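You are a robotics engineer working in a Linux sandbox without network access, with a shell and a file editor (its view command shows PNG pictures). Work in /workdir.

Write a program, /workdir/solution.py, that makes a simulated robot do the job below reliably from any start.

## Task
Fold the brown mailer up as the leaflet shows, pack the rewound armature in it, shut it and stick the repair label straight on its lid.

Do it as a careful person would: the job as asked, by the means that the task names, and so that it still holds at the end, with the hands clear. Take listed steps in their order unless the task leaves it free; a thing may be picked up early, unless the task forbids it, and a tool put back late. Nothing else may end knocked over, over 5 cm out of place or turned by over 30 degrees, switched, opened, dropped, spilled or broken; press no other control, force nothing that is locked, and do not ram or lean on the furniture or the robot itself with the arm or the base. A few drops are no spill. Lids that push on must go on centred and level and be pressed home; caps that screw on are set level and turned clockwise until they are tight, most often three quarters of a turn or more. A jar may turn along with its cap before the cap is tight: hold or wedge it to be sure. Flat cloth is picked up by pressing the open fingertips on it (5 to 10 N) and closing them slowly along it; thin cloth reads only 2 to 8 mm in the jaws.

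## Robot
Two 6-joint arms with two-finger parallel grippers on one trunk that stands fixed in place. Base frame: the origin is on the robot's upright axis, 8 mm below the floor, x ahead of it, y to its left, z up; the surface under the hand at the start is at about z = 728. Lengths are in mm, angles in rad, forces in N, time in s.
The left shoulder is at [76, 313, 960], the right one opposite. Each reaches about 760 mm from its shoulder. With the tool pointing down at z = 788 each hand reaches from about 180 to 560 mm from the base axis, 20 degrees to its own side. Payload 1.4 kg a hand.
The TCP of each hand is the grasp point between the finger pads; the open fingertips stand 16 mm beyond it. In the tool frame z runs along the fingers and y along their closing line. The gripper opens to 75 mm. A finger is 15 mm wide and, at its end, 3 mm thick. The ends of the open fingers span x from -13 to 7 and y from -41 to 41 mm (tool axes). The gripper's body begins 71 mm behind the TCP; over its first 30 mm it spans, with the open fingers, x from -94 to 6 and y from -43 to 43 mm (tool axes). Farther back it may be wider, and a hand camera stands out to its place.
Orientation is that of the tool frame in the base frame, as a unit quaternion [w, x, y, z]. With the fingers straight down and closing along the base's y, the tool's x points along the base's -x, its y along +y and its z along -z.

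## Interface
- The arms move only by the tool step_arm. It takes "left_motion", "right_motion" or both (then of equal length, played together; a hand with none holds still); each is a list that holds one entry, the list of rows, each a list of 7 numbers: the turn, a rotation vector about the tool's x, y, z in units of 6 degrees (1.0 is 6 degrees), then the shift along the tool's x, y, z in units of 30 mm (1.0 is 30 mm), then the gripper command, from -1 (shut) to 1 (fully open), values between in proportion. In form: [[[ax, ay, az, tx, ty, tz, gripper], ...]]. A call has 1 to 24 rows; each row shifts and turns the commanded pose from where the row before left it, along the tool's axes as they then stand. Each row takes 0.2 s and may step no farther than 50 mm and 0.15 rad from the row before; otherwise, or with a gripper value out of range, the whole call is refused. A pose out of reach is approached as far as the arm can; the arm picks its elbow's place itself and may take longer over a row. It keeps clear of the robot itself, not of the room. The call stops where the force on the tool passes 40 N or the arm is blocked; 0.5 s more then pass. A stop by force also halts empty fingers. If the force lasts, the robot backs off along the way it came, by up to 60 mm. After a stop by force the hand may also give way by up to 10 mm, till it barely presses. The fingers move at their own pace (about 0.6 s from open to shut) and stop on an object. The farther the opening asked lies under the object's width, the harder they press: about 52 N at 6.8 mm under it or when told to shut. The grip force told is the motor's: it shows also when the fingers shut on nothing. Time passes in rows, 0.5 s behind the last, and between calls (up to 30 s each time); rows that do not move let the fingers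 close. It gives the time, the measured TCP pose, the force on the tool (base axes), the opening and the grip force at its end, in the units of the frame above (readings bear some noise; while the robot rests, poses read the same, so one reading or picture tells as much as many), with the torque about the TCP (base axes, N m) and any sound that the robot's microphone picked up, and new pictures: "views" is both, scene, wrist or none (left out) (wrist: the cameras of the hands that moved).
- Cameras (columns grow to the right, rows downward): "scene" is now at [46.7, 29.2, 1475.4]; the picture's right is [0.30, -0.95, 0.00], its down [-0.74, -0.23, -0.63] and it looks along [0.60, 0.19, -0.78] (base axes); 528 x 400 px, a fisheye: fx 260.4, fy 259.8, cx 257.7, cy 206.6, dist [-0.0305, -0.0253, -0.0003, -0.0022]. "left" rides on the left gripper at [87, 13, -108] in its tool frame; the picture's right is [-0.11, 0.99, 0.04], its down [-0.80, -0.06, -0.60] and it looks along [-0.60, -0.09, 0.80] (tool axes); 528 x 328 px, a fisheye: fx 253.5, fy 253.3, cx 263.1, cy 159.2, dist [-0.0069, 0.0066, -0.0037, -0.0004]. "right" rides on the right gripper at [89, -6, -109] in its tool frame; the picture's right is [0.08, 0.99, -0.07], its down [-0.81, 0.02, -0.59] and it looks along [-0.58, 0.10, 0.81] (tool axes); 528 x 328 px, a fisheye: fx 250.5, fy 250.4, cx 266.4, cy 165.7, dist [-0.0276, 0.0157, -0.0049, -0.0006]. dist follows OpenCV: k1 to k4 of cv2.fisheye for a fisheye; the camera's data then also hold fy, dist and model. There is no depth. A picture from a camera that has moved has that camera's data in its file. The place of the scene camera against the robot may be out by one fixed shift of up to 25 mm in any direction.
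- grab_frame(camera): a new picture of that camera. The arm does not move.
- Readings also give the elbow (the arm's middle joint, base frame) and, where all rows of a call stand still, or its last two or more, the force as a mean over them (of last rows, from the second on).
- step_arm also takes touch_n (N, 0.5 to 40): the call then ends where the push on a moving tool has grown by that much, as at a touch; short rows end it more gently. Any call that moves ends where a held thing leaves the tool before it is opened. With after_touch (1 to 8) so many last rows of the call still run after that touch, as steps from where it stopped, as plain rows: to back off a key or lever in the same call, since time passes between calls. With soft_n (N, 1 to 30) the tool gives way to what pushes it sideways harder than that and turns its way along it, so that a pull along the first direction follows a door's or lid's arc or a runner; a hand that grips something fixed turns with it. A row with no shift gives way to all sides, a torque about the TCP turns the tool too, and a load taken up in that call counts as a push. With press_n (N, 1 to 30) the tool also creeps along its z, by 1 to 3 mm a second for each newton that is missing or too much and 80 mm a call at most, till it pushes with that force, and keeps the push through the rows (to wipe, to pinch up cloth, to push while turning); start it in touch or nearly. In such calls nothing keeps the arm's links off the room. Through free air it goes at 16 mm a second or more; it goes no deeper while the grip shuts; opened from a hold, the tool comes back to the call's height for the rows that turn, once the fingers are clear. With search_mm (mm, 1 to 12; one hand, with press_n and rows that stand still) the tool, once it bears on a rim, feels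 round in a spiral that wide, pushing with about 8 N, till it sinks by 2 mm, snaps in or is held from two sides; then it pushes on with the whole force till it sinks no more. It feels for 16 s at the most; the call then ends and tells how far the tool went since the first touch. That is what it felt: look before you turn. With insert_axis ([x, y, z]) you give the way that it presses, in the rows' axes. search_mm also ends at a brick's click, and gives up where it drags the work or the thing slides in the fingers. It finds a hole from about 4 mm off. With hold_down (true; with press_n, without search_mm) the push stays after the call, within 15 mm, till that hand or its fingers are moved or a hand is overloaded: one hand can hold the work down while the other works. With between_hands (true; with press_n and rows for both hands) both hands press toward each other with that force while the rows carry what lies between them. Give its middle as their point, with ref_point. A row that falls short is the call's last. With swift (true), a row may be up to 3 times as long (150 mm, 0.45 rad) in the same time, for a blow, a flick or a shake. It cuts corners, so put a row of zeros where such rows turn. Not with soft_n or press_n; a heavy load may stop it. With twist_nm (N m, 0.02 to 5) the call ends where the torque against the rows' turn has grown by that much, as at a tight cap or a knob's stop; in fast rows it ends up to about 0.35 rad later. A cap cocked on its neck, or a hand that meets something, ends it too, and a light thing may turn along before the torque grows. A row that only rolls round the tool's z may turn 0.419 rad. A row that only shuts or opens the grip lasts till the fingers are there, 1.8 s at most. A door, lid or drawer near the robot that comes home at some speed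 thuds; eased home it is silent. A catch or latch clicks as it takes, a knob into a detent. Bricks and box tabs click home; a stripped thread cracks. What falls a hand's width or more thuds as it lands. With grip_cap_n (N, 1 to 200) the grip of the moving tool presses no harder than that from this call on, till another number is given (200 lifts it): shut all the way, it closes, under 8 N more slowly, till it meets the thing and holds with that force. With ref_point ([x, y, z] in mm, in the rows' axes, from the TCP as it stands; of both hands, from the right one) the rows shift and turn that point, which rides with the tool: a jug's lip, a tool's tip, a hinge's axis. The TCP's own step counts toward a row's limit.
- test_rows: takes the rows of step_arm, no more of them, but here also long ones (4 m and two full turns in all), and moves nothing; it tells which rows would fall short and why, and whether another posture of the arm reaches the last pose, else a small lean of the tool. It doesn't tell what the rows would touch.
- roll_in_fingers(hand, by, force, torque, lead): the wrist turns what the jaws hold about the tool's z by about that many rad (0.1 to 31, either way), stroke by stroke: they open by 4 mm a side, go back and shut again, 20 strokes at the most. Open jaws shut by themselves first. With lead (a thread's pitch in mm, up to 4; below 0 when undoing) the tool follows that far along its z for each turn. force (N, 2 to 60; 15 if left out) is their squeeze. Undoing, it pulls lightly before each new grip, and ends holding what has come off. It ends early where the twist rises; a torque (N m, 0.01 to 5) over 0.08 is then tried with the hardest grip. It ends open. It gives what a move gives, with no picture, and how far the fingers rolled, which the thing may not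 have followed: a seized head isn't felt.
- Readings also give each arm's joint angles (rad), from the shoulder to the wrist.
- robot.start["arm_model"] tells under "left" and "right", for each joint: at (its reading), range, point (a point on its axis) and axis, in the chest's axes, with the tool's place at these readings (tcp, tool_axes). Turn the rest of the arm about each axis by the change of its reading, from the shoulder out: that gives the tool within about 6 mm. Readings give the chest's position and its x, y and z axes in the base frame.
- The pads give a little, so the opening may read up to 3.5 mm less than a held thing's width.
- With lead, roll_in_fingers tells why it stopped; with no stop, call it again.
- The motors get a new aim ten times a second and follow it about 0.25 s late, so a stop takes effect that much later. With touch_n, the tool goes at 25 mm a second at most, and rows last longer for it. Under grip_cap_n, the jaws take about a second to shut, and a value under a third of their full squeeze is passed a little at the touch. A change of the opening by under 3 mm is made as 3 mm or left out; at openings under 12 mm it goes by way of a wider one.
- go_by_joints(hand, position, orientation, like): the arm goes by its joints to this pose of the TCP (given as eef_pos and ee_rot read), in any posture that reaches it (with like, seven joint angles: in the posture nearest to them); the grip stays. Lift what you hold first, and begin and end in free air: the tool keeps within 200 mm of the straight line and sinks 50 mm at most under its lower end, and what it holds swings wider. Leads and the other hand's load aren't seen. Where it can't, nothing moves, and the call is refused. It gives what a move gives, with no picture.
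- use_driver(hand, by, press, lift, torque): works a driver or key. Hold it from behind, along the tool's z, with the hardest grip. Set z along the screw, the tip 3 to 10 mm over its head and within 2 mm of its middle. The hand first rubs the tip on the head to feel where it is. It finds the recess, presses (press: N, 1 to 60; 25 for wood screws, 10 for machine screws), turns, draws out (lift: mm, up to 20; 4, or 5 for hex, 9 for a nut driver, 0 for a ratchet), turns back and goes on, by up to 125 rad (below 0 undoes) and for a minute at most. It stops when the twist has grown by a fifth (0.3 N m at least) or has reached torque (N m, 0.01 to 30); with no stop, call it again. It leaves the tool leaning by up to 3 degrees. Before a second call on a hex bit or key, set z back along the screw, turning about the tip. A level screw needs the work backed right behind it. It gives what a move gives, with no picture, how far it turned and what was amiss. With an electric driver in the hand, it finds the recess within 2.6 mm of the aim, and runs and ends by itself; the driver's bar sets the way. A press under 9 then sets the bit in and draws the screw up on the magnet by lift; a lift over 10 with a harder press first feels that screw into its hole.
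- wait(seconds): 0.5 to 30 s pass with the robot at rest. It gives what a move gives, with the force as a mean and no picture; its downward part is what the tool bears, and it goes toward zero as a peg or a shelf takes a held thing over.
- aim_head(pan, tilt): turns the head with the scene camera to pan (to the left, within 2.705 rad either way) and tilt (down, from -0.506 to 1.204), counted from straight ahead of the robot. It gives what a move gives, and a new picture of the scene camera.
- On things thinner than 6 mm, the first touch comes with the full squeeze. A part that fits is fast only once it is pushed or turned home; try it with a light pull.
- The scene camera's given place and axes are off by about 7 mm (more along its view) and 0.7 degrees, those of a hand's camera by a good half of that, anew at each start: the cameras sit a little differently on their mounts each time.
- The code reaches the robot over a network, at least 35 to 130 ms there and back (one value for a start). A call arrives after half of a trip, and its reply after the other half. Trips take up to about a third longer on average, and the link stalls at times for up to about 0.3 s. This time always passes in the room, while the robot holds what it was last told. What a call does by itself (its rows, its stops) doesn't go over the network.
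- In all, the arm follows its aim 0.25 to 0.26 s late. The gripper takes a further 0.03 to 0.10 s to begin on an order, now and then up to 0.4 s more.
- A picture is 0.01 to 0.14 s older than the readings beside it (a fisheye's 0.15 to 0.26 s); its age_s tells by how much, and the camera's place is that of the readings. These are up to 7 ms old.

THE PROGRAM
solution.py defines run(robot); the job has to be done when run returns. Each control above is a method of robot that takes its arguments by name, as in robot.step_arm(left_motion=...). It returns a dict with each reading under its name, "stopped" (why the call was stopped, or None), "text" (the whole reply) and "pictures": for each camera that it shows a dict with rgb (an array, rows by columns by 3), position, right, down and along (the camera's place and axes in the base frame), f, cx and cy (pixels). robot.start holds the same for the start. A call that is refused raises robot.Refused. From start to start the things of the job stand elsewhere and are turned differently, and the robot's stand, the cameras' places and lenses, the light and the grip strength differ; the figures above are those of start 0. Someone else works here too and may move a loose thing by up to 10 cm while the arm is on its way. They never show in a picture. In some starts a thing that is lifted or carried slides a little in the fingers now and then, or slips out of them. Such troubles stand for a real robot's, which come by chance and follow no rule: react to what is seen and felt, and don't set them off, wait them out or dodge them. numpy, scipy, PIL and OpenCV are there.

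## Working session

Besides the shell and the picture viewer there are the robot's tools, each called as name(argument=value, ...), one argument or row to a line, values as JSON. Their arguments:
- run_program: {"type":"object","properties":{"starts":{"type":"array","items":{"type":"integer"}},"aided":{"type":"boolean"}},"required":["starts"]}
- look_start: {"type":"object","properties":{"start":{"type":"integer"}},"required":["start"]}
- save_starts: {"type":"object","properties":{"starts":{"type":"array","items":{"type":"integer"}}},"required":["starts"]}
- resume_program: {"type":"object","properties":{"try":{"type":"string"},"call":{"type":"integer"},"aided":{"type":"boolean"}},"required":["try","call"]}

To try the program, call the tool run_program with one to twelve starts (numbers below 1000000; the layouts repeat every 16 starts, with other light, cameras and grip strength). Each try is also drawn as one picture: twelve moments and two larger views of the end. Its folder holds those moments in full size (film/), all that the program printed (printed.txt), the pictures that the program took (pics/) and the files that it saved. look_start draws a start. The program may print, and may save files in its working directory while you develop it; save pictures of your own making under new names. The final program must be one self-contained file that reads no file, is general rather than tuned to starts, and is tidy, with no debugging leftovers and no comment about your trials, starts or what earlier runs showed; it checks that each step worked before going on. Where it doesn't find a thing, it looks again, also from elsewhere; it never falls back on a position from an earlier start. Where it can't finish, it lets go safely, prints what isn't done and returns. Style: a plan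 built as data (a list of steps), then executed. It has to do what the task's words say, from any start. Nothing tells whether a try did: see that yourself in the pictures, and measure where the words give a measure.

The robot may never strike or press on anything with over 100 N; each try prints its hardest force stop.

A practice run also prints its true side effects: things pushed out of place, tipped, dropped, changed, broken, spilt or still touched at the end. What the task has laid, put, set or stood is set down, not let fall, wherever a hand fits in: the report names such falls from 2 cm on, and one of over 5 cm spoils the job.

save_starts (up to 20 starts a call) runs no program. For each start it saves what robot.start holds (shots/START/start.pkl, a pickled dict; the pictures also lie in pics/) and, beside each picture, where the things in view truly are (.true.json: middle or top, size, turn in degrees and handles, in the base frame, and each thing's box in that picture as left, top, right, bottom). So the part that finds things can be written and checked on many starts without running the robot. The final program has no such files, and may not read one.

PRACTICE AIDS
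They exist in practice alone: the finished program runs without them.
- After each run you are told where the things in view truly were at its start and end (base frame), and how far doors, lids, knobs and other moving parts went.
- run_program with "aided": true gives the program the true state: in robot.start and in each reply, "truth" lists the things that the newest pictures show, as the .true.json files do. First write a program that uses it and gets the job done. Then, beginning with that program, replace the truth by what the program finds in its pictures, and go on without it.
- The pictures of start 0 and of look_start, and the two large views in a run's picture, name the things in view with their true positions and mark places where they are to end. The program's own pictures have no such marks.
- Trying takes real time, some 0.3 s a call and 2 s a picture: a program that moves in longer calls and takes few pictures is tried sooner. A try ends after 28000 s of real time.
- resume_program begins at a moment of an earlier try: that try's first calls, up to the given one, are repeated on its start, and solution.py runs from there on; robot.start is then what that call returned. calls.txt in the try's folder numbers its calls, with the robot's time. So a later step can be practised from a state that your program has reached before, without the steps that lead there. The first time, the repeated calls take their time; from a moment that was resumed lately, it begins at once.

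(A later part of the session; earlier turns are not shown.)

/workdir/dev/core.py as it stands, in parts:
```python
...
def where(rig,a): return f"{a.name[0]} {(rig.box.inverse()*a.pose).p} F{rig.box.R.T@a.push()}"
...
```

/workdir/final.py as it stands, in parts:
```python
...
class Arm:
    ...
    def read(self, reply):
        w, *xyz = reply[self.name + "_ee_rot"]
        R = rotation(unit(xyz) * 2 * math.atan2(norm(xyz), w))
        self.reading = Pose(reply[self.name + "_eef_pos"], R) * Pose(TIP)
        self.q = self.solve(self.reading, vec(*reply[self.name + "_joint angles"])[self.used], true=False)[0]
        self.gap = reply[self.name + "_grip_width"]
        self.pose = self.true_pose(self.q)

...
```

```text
truly, parts that move: brown mailer left outer wall turns from 90 (shut) to 0 (open) degrees: -0 at the start, -0 to 90.4 on the way, 89.6 at the end; brown mailer left back ear turns from 90 (shut) to 0 (open) degrees: 0 at the start, -22.2 to 147.4 on the way, 89.4 at the end; brown mailer left wall top turns from 90 (shut) to 0 (open) degrees: -0 at the start, -1.5 to 98.7 on the way, 93.7 at the end; brown mailer left front ear turns from 90 (shut) to 0 (open) degrees: -0 at the start, -21.5 to 167.2 on the way, 89.6 at the end; brown mailer left inner wall turns from 90 (shut) to 0 (open) degrees: -0 at the start, -0.3 to 109.5 on the way, 85.5 at the end; brown mailer back wall turns from 90 (shut) to 0 (open) degrees: -0 at the start, -0 to 145.8 on the way, 91.3 at the end; brown mailer front wall turns from 90 (shut) to 0 (open) degrees: 0 at the start, 0 to 145.9 on the way, 89.1 at the end; brown mailer left lid wing turns from 90 (shut) to 0 (open) degrees: 0 at the start, -1 to 172 on the way, 92.1 at the end
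The armature is packed, and the mailer is shut and labelled.

start 1016: the program ran to its end; ended at 871 s after 504 calls; force stops 0; side effects: none; picture: runs/136_start1016/film.png
truly, at the start (base frame, mm): brown mailer middle [323.0, -43.0, 728.0], turned -96.0 degrees; rewound armature middle [318.0, 256.0, 745.0], turned -40.0 degrees; brown mailer inside top [327.0, -43.0, 730.0], turned -96.0 degrees; repair label middle [262.0, -366.0, 802.0], turned -106.0 degrees; label feeder middle [310.0, -379.0, 764.0], turned -106.0 degrees; brown mailer right inner wall middle [304.0, -235.0, 728.0], turned to -0.0 degrees (shut 90.0, open 0.0); brown mailer right wall top middle [307.0, -203.0, 728.0], turned to -0.0 degrees (shut 90.0, open 0.0); brown mailer right back ear middle [386.0, -165.0, 728.0], turned to 0.0 degrees (shut 90.0, open 0.0); brown mailer right outer wall middle [310.0, -170.0, 728.0], turned to -0.0 degrees (shut 90.0, open 0.0); brown mailer right lid wing middle [462.0, -165.0, 728.0], turned to 0.0 degrees (shut 90.0, open 0.0); brown mailer right front ear middle [238.0, -150.0, 728.0], turned to -0.0 degrees (shut 90.0, open 0.0); brown mailer left front ear middle [260.0, 79.0, 728.0], turned to -0.0 degrees (shut 90.0, open 0.0); brown mailer left outer wall middle [336.0, 85.0, 728.0], turned to -0.0 degrees (shut 90.0, open 0.0); brown mailer left wall top middle [339.0, 117.0, 728.0], turned to -0.0 degrees (shut 90.0, open 0.0); brown mailer front wall middle [248.0, -35.0, 728.0], turned to 0.0 degrees (shut 90.0, open 0.0); brown mailer left inner wall middle [342.0, 149.0, 728.0], turned to -0.0 degrees (shut 90.0, open 0.0)
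truly, at the end (base frame, mm): repair label middle [397.0, -23.0, 787.0], turned -61.0 degrees; label feeder middle [310.0, -379.0, 764.0], turned -106.0 degrees; brown mailer left wall top middle [343.0, 74.0, 787.0], turned to 93.9 degrees (shut 90.0, open 0.0); brown mailer right wall top middle [434.0, -93.0, 787.0], turned to 93.6 degrees (shut 90.0, open 0.0); brown mailer left back ear middle [365.0, 86.0, 756.0], turned to 89.4 degrees (shut 90.0, open 0.0); brown mailer left outer wall middle [341.0, 77.0, 758.0], turned to 89.6 degrees (shut 90.0, open 0.0); brown mailer right outer wall middle [436.0, -96.0, 758.0], turned to 89.6 degrees (shut 90.0, open 0.0); brown mailer right inner wall middle [433.0, -89.0, 758.0], turned to 85.7 degrees (shut 90.0, open 0.0); brown mailer left inner wall middle [344.0, 71.0, 758.0], turned to 85.4 degrees (shut 90.0, open 0.0); brown mailer left lid wing middle [348.0, 67.0, 764.0], turned to 91.2 degrees (shut 90.0, open 0.0); brown mailer front wall middle [347.0, -32.0, 758.0], turned to 89.1 degrees (shut 90.0, open 0.0); brown mailer tuck flap middle [350.0, -31.0, 757.0], turned to 88.1 degrees (shut 90.0, open 0.0); brown mailer lid middle [389.0, -9.0, 785.0], turned to 91.5 degrees (shut 90.0, open 0.0); brown mailer back wall middle [429.0, 13.0, 758.0], turned to 91.3 degrees (shut 90.0, open 0.0); leaflet middle [685.0, -201.0, 860.0], turned -101.0 degrees
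truly, parts that move: brown mailer right inner wall turns from 90 (shut) to 0 (open) degrees: -0 at the start, -0 to 111.9 on the way, 85.7 at the end; brown mailer right wall top turns from 90 (shut) to 0 (open) degrees: -0 at the start, -0 to 98.2 on the way, 93.6 at the end; brown mailer right back ear turns from 90 (shut) to 0 (open) degrees: 0 at the start, -22.1 to 152.1 on the way, 89.4 at the end; brown mailer right outer wall turns from 90 (shut) to 0 (open) degrees: -0 at the start, -0 to 90.4 on the way, 89.6 at the end; brown mailer right lid wing turns from 90 (shut) to 0 (open) degrees: 0 at the start, -1.3 to 172 on the way, 93.4 at the end; brown mailer right front ear turns from 90 (shut) to 0 (open) degrees: -0 at the start, -21.6 to 169.6 on the way, 89.8 at the end; brown mailer left front ear turns from 90 (shut) to 0 (open) degrees: -0 at the start, -21.6 to 171.9 on the way, 89.4 at the end; brown mailer left outer wall turns from 90 (shut) to 0 (open) degrees: -0 at the start, -0 to 90.4 on the way, 89.6 at the end
The armature is packed, and the mailer is shut and labelled.

start 1017: the program ran to its end; ended at 900 s after 518 calls; force stops 0; side effects: none; picture: runs/136_start1017/film.png
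truly, at the start (base frame, mm): brown mailer middle [410.0, 242.0, 717.0], turned -143.0 degrees; rewound armature middle [445.0, 472.0, 734.0], turned -124.0 degrees; brown mailer inside top [412.0, 239.0, 719.0], turned -143.0 degrees; repair label middle [492.0, -316.0, 791.0], turned -62.0 degrees; label feeder middle [536.0, -292.0, 753.0], turned -62.0 degrees; brown mailer front wall middle [365.0, 303.0, 717.0], turned to 0.0 degrees (shut 90.0, open 0.0); brown mailer right front ear middle [273.0, 233.0, 717.0], turned to -0.0 degrees (shut 90.0, open 0.0); brown mailer left front ear middle [458.0, 370.0, 717.0], turned to -0.0 degrees (shut 90.0, open 0.0); brown mailer right outer wall middle [307.0, 166.0, 717.0], turned to -0.0 degrees (shut 90.0, open 0.0); brown mailer left outer wall middle [513.0, 318.0, 717.0], turned to -0.0 degrees (shut 90.0, open 0.0); brown mailer right wall top middle [281.0, 146.0, 717.0], turned to -0.0 degrees (shut 90.0, open 0.0); brown mailer back wall middle [455.0, 181.0, 717.0], turned to -0.0 degrees (shut 90.0, open 0.0); brown mailer left wall top middle [539.0, 338.0, 717.0], turned to -0.0 degrees (shut 90.0, open 0.0); brown mailer right inner wall middle [255.0, 127.0, 717.0], turned to 0.0 degrees (shut 90.0, open 0.0); brown mailer right back ear middle [362.0, 114.0, 717.0], turned to 0.0 degrees (shut 90.0, open 0.0); brown mailer left inner wall middle [565.0, 357.0, 717.0], turned to -0.0 degrees (shut 90.0, open 0.0)
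truly, at the end (base frame, mm): brown mailer middle [400.0, 108.0, 717.0], turned -60.0 degrees; repair label middle [411.0, 91.0, 776.0], turned -60.0 degrees; brown mailer left wall top middle [353.0, 191.0, 776.0], turned to 90.4 degrees (shut 90.0, open 0.0); brown mailer left outer wall middle [352.0, 194.0, 747.0], turned to 89.5 degrees (shut 90.0, open 0.0); brown mailer left lid wing middle [359.0, 185.0, 753.0], turned to 91.1 degrees (shut 90.0, open 0.0); brown mailer left inner wall middle [355.0, 188.0, 747.0], turned to 88.9 degrees (shut 90.0, open 0.0); brown mailer lid middle [400.0, 109.0, 774.0], turned to 91.5 degrees (shut 90.0, open 0.0); label feeder middle [536.0, -293.0, 753.0], turned -62.0 degrees; brown mailer back wall middle [440.0, 131.0, 747.0], turned to 91.3 degrees (shut 90.0, open 0.0); brown mailer front wall middle [359.0, 85.0, 746.0], turned to 89.1 degrees (shut 90.0, open 0.0); brown mailer right wall top middle [447.0, 26.0, 776.0], turned to 92.9 degrees (shut 90.0, open 0.0); brown mailer right inner wall middle [445.0, 29.0, 747.0], turned to 86.4 degrees (shut 90.0, open 0.0); brown mailer right outer wall middle [449.0, 23.0, 747.0], turned to 89.6 degrees (shut 90.0, open 0.0)
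truly, parts that move: brown mailer front wall turns from 90 (shut) to 0 (open) degrees: 0 at the start, 0 to 145.3 on the way, 89.1 at the end; brown mailer right front ear turns from 90 (shut) to 0 (open) degrees: -0 at the start, -19.9 to 165.5 on the way, 89.9 at the end; brown mailer left front ear turns from 90 (shut) to 0 (open) degrees: -0 at the start, -19.9 to 171.5 on the way, 89.4 at the end; brown mailer right outer wall turns from 90 (shut) to 0 (open) degrees: -0 at the start, -0 to 90.4 on the way, 89.6 at the end; brown mailer left outer wall turns from 90 (shut) to 0 (open) degrees: -0 at the start, -0 to 90.4 on the way, 89.5 at the end; brown mailer right wall top turns from 90 (shut) to 0 (open) degrees: -0 at the start, -0 to 97.8 on the way, 92.9 at the end; brown mailer back wall turns from 90 (shut) to 0 (open) degrees: -0 at the start, -0 to 145.5 on the way, 91.3 at the end; brown mailer left wall top turns from 90 (shut) to 0 (open) degrees: -0 at the start, -0.4 to 96.8 on the way, 90.4 at the end
The armature is packed, and the mailer is shut and labelled.

start 1018: the program ran to its end; ended at 95 s after 65 calls; force stops 0; side effects: none; picture: runs/136_start1018/film.png
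truly, at the start (base frame, mm): brown mailer middle [393.0, 54.0, 731.0], turned 175.0 degrees; rewound armature middle [394.0, 345.0, 748.0], turned 145.0 degrees; brown mailer inside top [393.0, 50.0, 733.0], turned 175.0 degrees; repair label middle [414.0, -255.0, 805.0], turned -122.0 degrees; brown mailer right lid wing middle [272.0, -85.0, 731.0], turned to 0.0 degrees (shut 90.0, open 0.0); brown mailer right back ear middle [272.0, -9.0, 731.0], turned to 0.0 degrees (shut 90.0, open 0.0); brown mailer lid middle [380.0, -96.0, 731.0], turned to -0.0 degrees (shut 90.0, open 0.0); brown mailer right front ear middle [286.0, 139.0, 731.0], turned to -0.0 degrees (shut 90.0, open 0.0); brown mailer tuck flap middle [373.0, -166.0, 731.0], turned to -0.0 degrees (shut 90.0, open 0.0); brown mailer back wall middle [386.0, -22.0, 731.0], turned to -0.0 degrees (shut 90.0, open 0.0); brown mailer right outer wall middle [266.0, 66.0, 731.0], turned to -0.0 degrees (shut 90.0, open 0.0); brown mailer right wall top middle [233.0, 69.0, 731.0], turned to -0.0 degrees (shut 90.0, open 0.0); brown mailer front wall middle [400.0, 129.0, 731.0], turned to 0.0 degrees (shut 90.0, open 0.0); brown mailer right inner wall middle [201.0, 72.0, 731.0], turned to -0.0 degrees (shut 90.0, open 0.0); brown mailer left lid wing middle [487.0, -105.0, 731.0], turned to 0.0 degrees (shut 90.0, open 0.0); label feeder middle [457.0, -281.0, 767.0], turned -122.0 degrees
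truly, at the end (base frame, mm): brown mailer middle [393.0, 54.0, 731.0], turned 175.0 degrees; rewound armature middle [394.0, 345.0, 748.0], turned 145.0 degrees; brown mailer inside top [393.0, 50.0, 733.0], turned 175.0 degrees; repair label middle [414.0, -255.0, 805.0], turned -122.0 degrees; label feeder middle [457.0, -281.0, 767.0], turned -122.0 degrees; brown mailer tuck flap middle [373.0, -166.0, 731.0], turned to -0.0 degrees (shut 90.0, open 0.0); brown mailer right front ear middle [286.0, 139.0, 731.0], turned to -0.0 degrees (shut 90.0, open 0.0); brown mailer front wall middle [400.0, 129.0, 731.0], turned to 0.0 degrees (shut 90.0, open 0.0); brown mailer lid middle [380.0, -96.0, 731.0], turned to -0.0 degrees (shut 90.0, open 0.0); brown mailer right lid wing middle [272.0, -85.0, 731.0], turned to 0.0 degrees (shut 90.0, open 0.0); brown mailer left lid wing middle [487.0, -105.0, 731.0], turned to 0.0 degrees (shut 90.0, open 0.0); brown mailer right outer wall middle [266.0, 66.0, 731.0], turned to -0.0 degrees (shut 90.0, open 0.0); brown mailer right wall top middle [233.0, 69.0, 731.0], turned to -0.0 degrees (shut 90.0, open 0.0); brown mailer left front ear middle [515.0, 118.0, 731.0], turned to -0.0 degrees (shut 90.0, open 0.0); brown mailer right inner wall middle [201.0, 72.0, 731.0], turned to -0.0 degrees (shut 90.0, open 0.0); brown mailer back wall middle [386.0, -22.0, 731.0], turned to -0.0 degrees (shut 90.0, open 0.0)
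truly, parts that move: brown mailer right lid wing turns from 90 (shut) to 0 (open) degrees: 0 at the start, 0 to 0 on the way, 0 at the end; brown mailer right back ear turns from 90 (shut) to 0 (open) degrees: 0 at the start, 0 to 0 on the way, 0 at the end; brown mailer lid turns from 90 (shut) to 0 (open) degrees: -0 at the start, -0 to -0 on the way, -0 at the end; brown mailer right front ear turns from 90 (shut) to 0 (open) degrees: -0 at the start, -0 to -0 on the way, -0 at the end; brown mailer tuck flap turns from 90 (shut) to 0 (open) degrees: -0 at the start, -0 to -0 on the way, -0 at the end; brown mailer back wall turns from 90 (shut) to 0 (open) degrees: -0 at the start, -0 to -0 on the way, -0 at the end; brown mailer right outer wall turns from 90 (shut) to 0 (open) degrees: -0 at the start, -0 to -0 on the way, -0 at the end; brown mailer right wall top turns from 90 (shut) to 0 (open) degrees: -0 at the start, -0 to -0 on the way, -0 at the end
learn where the hands are: the blank was not seen well
learn where the hands are: the blank was not seen well
learn where the hands are: the blank was not seen well
Not done: learn where the hands are; make room; lay the blank sideways; learn exactly where the hands and the blank are; raise the front wall; crease the front and back walls; see that both walls stand; turn the mailer to face the robot; fold the left ears in; fold the right ears in; roll the right side wall over its ears; roll the left side wall over its ears; pack the armature; fold the lid's left wing; fold the lid's right wing; fold the tuck flap; shut the lid; take the label; lay the label on the lid; press the label on

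start 1019: the program ran to its end; ended at 875 s after 494 calls; force stops 0; side effects: none; picture: runs/136_start1019/film.png
truly, at the start (base frame, mm): brown mailer middle [415.0, 197.0, 724.0], turned -62.0 degrees; rewound armature middle [351.0, 507.0, 740.0], turned -169.0 degrees; brown mailer inside top [418.0, 199.0, 725.0], turned -62.0 degrees; repair label middle [581.0, -209.0, 798.0], turned -53.0 degrees; brown mailer left outer wall middle [355.0, 310.0, 724.0], turned to -0.0 degrees (shut 90.0, open 0.0); brown mailer left wall top middle [339.0, 339.0, 724.0], turned to -0.0 degrees (shut 90.0, open 0.0); brown mailer left front ear middle [295.0, 264.0, 724.0], turned to -0.0 degrees (shut 90.0, open 0.0); brown mailer left inner wall middle [324.0, 368.0, 724.0], turned to -0.0 degrees (shut 90.0, open 0.0); brown mailer left back ear middle [427.0, 334.0, 724.0], turned to 0.0 degrees (shut 90.0, open 0.0); brown mailer right front ear middle [403.0, 61.0, 724.0], turned to -0.0 degrees (shut 90.0, open 0.0); brown mailer front wall middle [348.0, 162.0, 724.0], turned to 0.0 degrees (shut 90.0, open 0.0); brown mailer back wall middle [482.0, 233.0, 724.0], turned to -0.0 degrees (shut 90.0, open 0.0); brown mailer left lid wing middle [497.0, 363.0, 724.0], turned to 0.0 degrees (shut 90.0, open 0.0); brown mailer lid middle [548.0, 268.0, 724.0], turned to -0.0 degrees (shut 90.0, open 0.0); brown mailer right outer wall middle [475.0, 84.0, 724.0], turned to -0.0 degrees (shut 90.0, open 0.0); brown mailer right wall top middle [490.0, 55.0, 724.0], turned to -0.0 degrees (shut 90.0, open 0.0)
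truly, at the end (base frame, mm): brown mailer middle [395.0, 107.0, 724.0], turned -58.0 degrees; repair label middle [407.0, 92.0, 783.0], turned -58.0 degrees; brown mailer left wall top middle [344.0, 188.0, 783.0], turned to 93.8 degrees (shut 90.0, open 0.0); brown mailer left outer wall middle [343.0, 191.0, 754.0], turned to 89.6 degrees (shut 90.0, open 0.0); brown mailer left lid wing middle [351.0, 181.0, 760.0], turned to 92.5 degrees (shut 90.0, open 0.0); brown mailer left inner wall middle [346.0, 185.0, 754.0], turned to 85.5 degrees (shut 90.0, open 0.0); brown mailer lid middle [395.0, 107.0, 781.0], turned to 91.5 degrees (shut 90.0, open 0.0); brown mailer back wall middle [434.0, 131.0, 754.0], turned to 91.3 degrees (shut 90.0, open 0.0); brown mailer tuck flap middle [357.0, 84.0, 752.0], turned to 88.1 degrees (shut 90.0, open 0.0); brown mailer front wall middle [355.0, 82.0, 753.0], turned to 89.1 degrees (shut 90.0, open 0.0); brown mailer right wall top middle [445.0, 26.0, 783.0], turned to 94.0 degrees (shut 90.0, open 0.0); brown mailer right inner wall middle [443.0, 29.0, 754.0], turned to 85.3 degrees (shut 90.0, open 0.0); brown mailer right outer wall middle [447.0, 23.0, 754.0], turned to 89.6 degrees (shut 90.0, open 0.0); label feeder middle [621.0, -180.0, 760.0], turned -52.0 degrees
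truly, parts that move: brown mailer left outer wall turns from 90 (shut) to 0 (open) degrees: -0 at the start, -0.4 to 90.4 on the way, 89.6 at the end; brown mailer left wall top turns from 90 (shut) to 0 (open) degrees: -0 at the start, -1.5 to 98.1 on the way, 93.8 at the end; brown mailer left front ear turns from 90 (shut) to 0 (open) degrees: -0 at the start, -18.9 to 170.5 on the way, 89.4 at the end; brown mailer left inner wall turns from 90 (shut) to 0 (open) degrees: -0 at the start, -1.5 to 111.8 on the way, 85.5 at the end; brown mailer left back ear turns from 90 (shut) to 0 (open) degrees: 0 at the start, -23.3 to 144.5 on the way, 89.4 at the end; brown mailer right front ear turns from 90 (shut) to 0 (open) degrees: -0 at the start, -18.9 to 168.2 on the way, 89.8 at the end; brown mailer front wall turns from 90 (shut) to 0 (open) degrees: 0 at the start, 0 to 144.9 on the way, 89.1 at the end; brown mailer back wall turns from 90 (shut) to 0 (open) degrees: -0 at the start, -0 to 146.2 on the way, 91.3 at the end
The armature is packed, and the mailer is shut and labelled.
```

```bash
cd /workdir && ls runs/136_start1018/pics/*.png | head -14 | tr '\n' ' '; cat dev/mont.py; python3 - <<'EOF'
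import glob,cv2,numpy as np
f=sorted(glob.glob('/workdir/runs/136_start1018/pics/*.png'))
f=[x for x in f if not x.split('/')[-1].startswith('000')][:12]
ims=[cv2.resize(cv2.imread(x),(440,275)) for x in f]
for i,x in zip(ims,f): cv2.putText(i,x.split('/')[-1],(5,15),0,0.5,(0,255,255),1)
cv2.imwrite('/workdir/tmp/m.png',np.vstack([np.hstack(ims[k:k+3]) for k in range(0,12,3)]))
EOF
cat src/d_vision.py
```

```text
runs/136_start1018/pics/000_left.png runs/136_start1018/pics/000_right.png runs/136_start1018/pics/000_scene.png runs/136_start1018/pics/004_scene.png runs/136_start1018/pics/005_scene.png runs/136_start1018/pics/006_scene.png runs/136_start1018/pics/008_left.png runs/136_start1018/pics/011_left.png runs/136_start1018/pics/013_left.png runs/136_start1018/pics/016_left.png runs/136_start1018/pics/020_right.png runs/136_start1018/pics/022_right.png runs/136_start1018/pics/024_right.png runs/136_start1018/pics/027_right.png import sys,cv2,numpy as np
# mont.py out cols scale files...   (wrist pictures are turned upright)
out,cols,sc=sys.argv[1],int(sys.argv[2]),float(sys.argv[3]); ims=[]
for f in sys.argv[4:]:
    im=cv2.imread(f)
    if f.endswith('left.png') or f.endswith('right.png'): im=im[::-1,::-1].copy()
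    im=cv2.resize(im,None,fx=sc,fy=sc,interpolation=cv2.INTER_CUBIC if sc>1 else cv2.INTER_AREA)
    cv2.putText(im,f.split('/')[-1][:-4],(3,14),0,0.5,(0,255,255),1); ims.append(im)
H=max(i.shape[0] for i in ims);W=max(i.shape[1] for i in ims)
M=np.zeros((H*-(-len(ims)//cols),W*cols,3),np.uint8)
for k,i in enumerate(ims): M[k//cols*H:k//cols*H+i.shape[0],k%cols*W:k%cols*W+i.shape[1]]=i
cv2.imwrite(out,M)
# ---------------------------------------------------------------- pictures

class View:
    """A picture, and the pose (right, down, along) of the camera that took it."""

    def __init__(self, picture):
        self.rgb = np.ascontiguousarray(picture["rgb"])
        self.smooth = cv2.GaussianBlur(self.rgb.astype(np.float32), (0, 0), 0.6)
        self.focus, self.middle = vec(picture["f"], picture["fy"]), vec(picture["cx"], picture["cy"])
        self.lens = np.r_[np.asarray(picture["dist"])[::-1], 1.0]
        u, _, v = np.linalg.svd(np.c_[picture["right"], picture["down"], picture["along"]])
        self.pose = self.told = Pose(picture["position"], u @ v)
        red, green, blue = np.moveaxis(np.log(self.smooth + 4), 2, 0)
        self.tints = np.array([red - blue, red - green, green])    # how warm, how red and how light each pixel is
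        self.green = None                                          # 1 on the bench, 0 on what is grey
        self.brown = None                                          # how warm the card is
        self.fingers, self.links = [], []                          # the corners of what of the robot is in view

    def project(self, points, pose=None):
        pose = pose or self.pose
        local = (np.asarray(points, float) - pose.p) @ pose.R
        across = np.hypot(local[..., 0], local[..., 1]) + 1e-9
        angle = np.arctan2(across, local[..., 2])
        radius = angle * np.polyval(self.lens, np.minimum(angle, 1.3) ** 2)
        return self.middle + self.focus * local[..., :2] * (radius / across)[..., None]

    def sample(self, pixels, image=None):
        pixels = np.asarray(pixels, np.float32)
        return cv2.remap(self.smooth if image is None else image, pixels[..., 0], pixels[..., 1], cv2.INTER_LINEAR)

    def bench_tints(self):
        """The usual tints of the greenest pixels, which show the bench."""
        warm, red, light = self.tints
        green = np.where(light > np.log(35), np.minimum(-red, warm - red + 0.1), -1)
        return np.median(self.tints[:, green > np.percentile(green, 98) - 0.12], axis=1)

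    def foot_tints(self):
        middle = self.rgb.shape[1] // 2
        return np.median(self.tints[:, -30:, middle - 50:middle + 50], axis=(1, 2))

    def balance(self, grey, bench):
        """Count the colours from the tints of grey and in measure of the bench's, and the light from the bench's."""
        self.tints -= np.float32([*grey, self.bench_tints()[2]])[:, None, None]
        warm, red, _ = self.tints
        self.green = (warm / 2 - red) / max(bench[0] / 2 - bench[1], 0.1)
        red *= np.where(red < 0, -0.3 / min(bench[1], -0.12), 1)


# Evidence of a stuff in a view: 1 where it shows, -1 where it does not.

def all_of(*tests):
    return np.float32(np.clip(np.minimum.reduce(tests), -1, 1))


def card(view):
    """About 0 on the dark hands, which may hide the card."""
    warm, red, light = view.tints
    brown = all_of((warm / view.brown - 0.54) / 0.2, (red + 0.06) / 0.08)
    return np.where((red > -0.18) & (light < -0.45) & (brown < 0), 0.1 * brown, brown)


def not_bench(view):
    return all_of((view.tints[1] + 0.12) / 0.08)


def copper(view):
    warm, red, _ = view.tints
    return all_of((warm - 0.35) / 0.25, (red - 0.1) / 0.2)


def colourless(view):
    return all_of((0.52 - view.green) / 0.25, (0.27 - view.tints[0]) / 0.08)


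def paper(view):
    return all_of((view.tints[2] + 0.05) / 0.2, colourless(view))


def slate(view):
    return all_of((-0.1 - view.tints[2]) / 0.12, colourless(view))


def dark_grey(view):
    _, red, light = view.tints
    return all_of((-0.3 - light) / 0.15, (red + 0.2) / 0.08)


def peak_of(scores):
    """For each row the place of its highest score, between the columns, and whether that is a true peak."""
    best = scores.argmax(axis=1)
    rows, k = np.arange(len(best)), np.clip(best, 1, scores.shape[1] - 2)
    before, at, after = scores[rows, k - 1], scores[rows, k], scores[rows, k + 1]
    return k + np.clip((before - after) / (2 * (before - 2 * at + after) - 1e-9), -0.5, 0.5), k == best


def across_edges(view, pose, points, normals, along):
    """The pixels of edge points and the unit directions in the picture that lead outward across the edge."""
    pixels = view.project(points, pose)
    tangents = view.project(points + along, pose) - pixels
    across = np.c_[-tangents[:, 1], tangents[:, 0]] / (np.linalg.norm(tangents, axis=1, keepdims=True) + 1e-9)
    outward = ((view.project(points + normals, pose) - pixels) * across).sum(axis=1)
    return pixels, across * np.sign(outward)[:, None]


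# A camera's pose in the mailer's frame, the weights of a twist away from it, and the share of the outline found.
Sighting = namedtuple("Sighting", "pose weights found")


def sight_blank(view, box, doubt=(0.1, 0.1, 0.1, 30, 30, 30)):
    """Fit the camera's pose to the outline of the flat blank, which is expected at box."""
    pose = guess = box.inverse() * view.pose
    _, red, light = view.tints
    layers = np.dstack([card(view), not_bench(view), np.float32(np.expm1(red + 0.05) * np.exp(light))])
    for reach in (20, 12, 7, 4, 3):
        # An edge that faces the camera shows down to the bench; any other ends at the card's top.
        facing = ((pose.p - BLANK_POINTS) * BLANK_NORMALS).sum(axis=1) > 0
        points = BLANK_POINTS + np.where(facing, -CARD / 2, CARD / 2)[:, None] * Z
        pixels, across = across_edges(view, pose, points, BLANK_NORMALS, np.cross(BLANK_NORMALS, Z))
        steps = np.arange(-reach - 3, reach + 3.01, 0.5)
        profiles = view.sample(pixels[:, None] + steps[None, :, None] * across[:, None], layers)
        brown, other, tint = np.moveaxis(profiles, 2, 0)
        card_to_bench = (brown[:, :-12] > 0.2) & (other[:, 12:] < -0.2)
        scores = np.where(card_to_bench, tint[:, 4:-8] - tint[:, 8:-4], 0)
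        place, good = peak_of(scores)
        good &= scores.max(axis=1) > 0.06
        edges = (pixels + (steps[6] + 0.5 * place)[:, None] * across)[good]

        def misses(twist):
            moved = pose.nudged(twist)
            return np.r_[((view.project(points[good], moved) - edges) * across[good]).sum(axis=1),
                         guess.twist_to(moved) / doubt]

        fit = least_squares(misses, np.zeros(6), loss="cauchy", f_scale=max(0.5, reach / 5),
                            x_scale=(0.01, 0.01, 0.01, 2, 2, 2))
        pose = pose.nudged(fit.x)
    spread = 0.3 * np.linalg.pinv(fit.jac.T @ fit.jac) + np.diag(vec(0.0015, 0.0015, 0.0015, 0.4, 0.4, 0.4) ** 2)
    return Sighting(pose, np.linalg.cholesky(np.linalg.inv(spread)).T, np.sum(abs(fit.fun[:-6]) < 1) / len(points))


# One look at the blank by a hand's camera: the joint readings, the camera's told place on the hand, what it saw.
Shot = namedtuple("Shot", "arm q mount view sighting")


def mounted(tip, mount, error):
    return tip * mount.nudged(error)


def sighted_again(shot, box, errors):
    """The shot with the outline sought from where the arm's errors put the camera, if more of it is found so."""
    shot.view.pose = mounted(shot.arm.true_pose(shot.q, errors), shot.mount, errors["camera"])
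    return shot._replace(sighting=max(shot.sighting, sight_blank(shot.view, box), key=lambda seen: seen.found))


def fit_errors(arms, shots, box):
    """The blank's pose and the arms' errors that explain the shots, and the misfit that is left."""
    spreads = np.concatenate(list(ERROR_TERMS.values()))
    cuts = np.cumsum([len(spread) for spread in ERROR_TERMS.values()])[:-1]
    postures = [shot.arm.posture(shot.q) for shot in shots]

    def unpack(x):
        errors = {arm: dict(zip(ERROR_TERMS, np.split(part * spreads, cuts)))
                  for arm, part in zip(arms, np.split(x[4:], len(arms)))}
        return flat_pose(*(np.r_[box.p, box.yaw] + x[:4] * (20, 20, 10, 3))), errors

    def misses(x):
        place, errors = unpack(x)
        out = [x]
        for (arm, q, mount, _, sighting), posture in zip(shots, postures):
            camera = mounted(arm.true_pose(q, errors[arm], posture), mount, errors[arm]["camera"])
            out.append(sighting.weights @ sighting.pose.twist_to(place.inverse() * camera))
        return np.concatenate(out)

    fit = least_squares(misses, np.zeros(4 + len(arms) * len(spreads)), loss="soft_l1", f_scale=2.0, max_nfev=12)
    fit_errors.last = fit, unpack  # DEV
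    return *unpack(fit.x), float(np.sqrt(np.mean(fit.fun[len(fit.x):] ** 2)))
```

View /workdir/tmp/m.png

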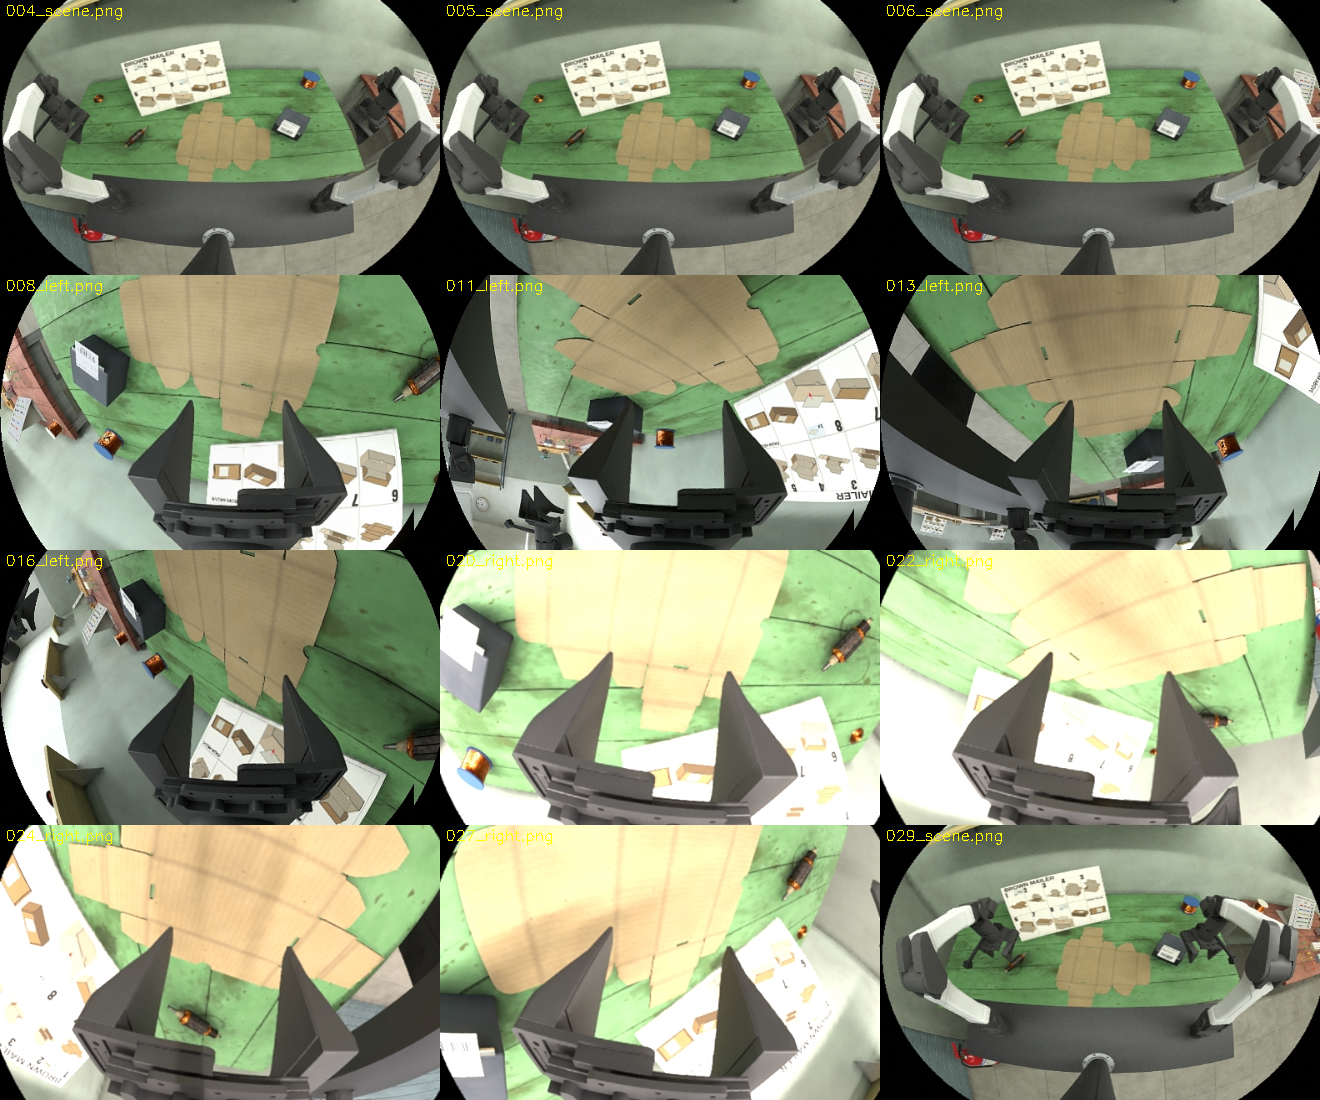

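```bash
cd /workdir && cat > tmp/q.py <<'EOF'
import glob,cv2,numpy as np,json
def lev(f):
    im=cv2.imread(f)[...,::-1].astype(np.float32); L=np.log(cv2.GaussianBlur(im,(0,0),.6)+4); red=L[...,0]-L[...,1]; warm=L[...,0]-L[...,2]
    g=np.where(L[...,1]>np.log(35),np.minimum(-red,warm-red+.1),-1); m=g>np.percentile(g,98)-.12
    return np.median(im[m],axis=0), (im[...,0]>250).mean()
for n,pts in (('020',[(250,40),(420,40),(60,200),(300,100)]),('022',[(250,30),(60,70),(450,150),(300,110)]),('024',[(250,30),(250,180),(480,40)]),('027',[(150,50),(400,100),(130,160)])):
    im=cv2.imread(f'runs/136_start1018/pics/{n}_right.png')[...,::-1]; print(n,[tuple(np.median(im[y-4:y+4,x-4:x+4].reshape(-1,3),axis=0).astype(int).tolist()) for x,y in pts],lev(f'runs/136_start1018/pics/{n}_right.png')[0])
print(open('runs/136_start1018/pics/020_right.json').read()[:600])
best={}
for d in sorted(glob.glob('runs/1[0-9][0-9]_*')):
    s=int(d.split('start')[1])
    for cam in ('left','right','scene'):
        if (s,cam) in best: continue
        f=sorted(glob.glob(f'{d}/pics/0[0-2][0-9]_{cam}.png'))[1:5]
        if len(f)==4: best[s,cam]=max(lev(x)[0][1] for x in f)
v=sorted(best.items(),key=lambda kv:-kv[1]); print(len(v),[(k,int(x)) for k,x in v[:16]],[(k,int(x)) for k,x in v[-8:]],np.percentile(list(best.values()),(5,25,50,75,95)))
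EOF
python3 tmp/q.py; ls shots | wc -l; ls dev
```

```text
020 [(255, 255, 204), (178, 225, 153), (199, 251, 168), (255, 255, 199)] [177. 229. 153.]
022 [(255, 233, 172), (220, 255, 194), (180, 231, 157), (255, 233, 172)] [191. 244. 167.]
024 [(217, 183, 133), (140, 187, 120), (255, 227, 167)] [160. 209. 139.]
027 [(255, 255, 194), (177, 225, 154), (240, 204, 150)] [179. 225. 155.]
{"position": [317.0, -11.0, 1007.5], "right": [-0.1641, 0.979, 0.1202], "down": [0.7636, 0.0489, 0.6439], "along": [0.6245, 0.1975, -0.7556], "f": 267.3, "cx": 275.4, "cy": 166.4, "fy": 267.1, "dist": [0.0003, -0.0089, -0.0041, -0.0004], "model": "fisheye", "age_s": 0.219}
221 [((1018, 'right'), 244), ((1015, 'left'), 220), ((66, 'left'), 208), ((33, 'left'), 198), ((1001, 'left'), 197), ((33, 'right'), 193), ((1, 'left'), 192), ((48, 'right'), 189), ((66, 'right'), 189), ((9, 'right'), 183), ((6, 'left'), 181), ((69, 'left'), 181), ((1, 'right'), 180), ((60, 'left'), 180), ((1001, 'right'), 179), ((11, 'left'), 178)] [((42, 'scene'), 85), ((15, 'left'), 83), ((37, 'scene'), 83), ((43, 'left'), 83), ((43, 'scene'), 83), ((54, 'scene'), 82), ((1010, 'scene'), 80), ((45, 'scene'), 75)] [ 94. 123. 141. 157. 181.]
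72
again.py
arm16.py
armset.py
bodyfit.py
cal7.py
col.py
core.py
crop.py
devtools.py
droop.py
dry.py
ed.py
ev.py
evarm.py
events.py
evfit.py
evspot.py
fault_arm.py
fault_drop.py
fault_move.py
fit0.py
folds.py
force.py
forces.py
geo.py
harness.py
inhand.py
kin0.py
kin1.py
kin2.py
kin3.py
kin4.py
kin5.py
lab.py
labfits.py
labreach.py
labset.py
lag.py
lib0.py
lidopt.py
lidopt2.py
lidopt3.py
lidopt4.py
lidsim.py
lint.py
looks.py
meet.py
mis.py
mkset.py
mont.py
moved.py
once.py
packerr.py
packset.py
probe2.py
reach.py
rec.py
replay.py
rollpeek.py
show.py
showmap.py
showset.py
slid.py
slides.py
slidesim.py
stiff.py
swerve.py
swerve2.py
tab.py
tail.py
top16.py
twice.py
views.py
wrist.py
```

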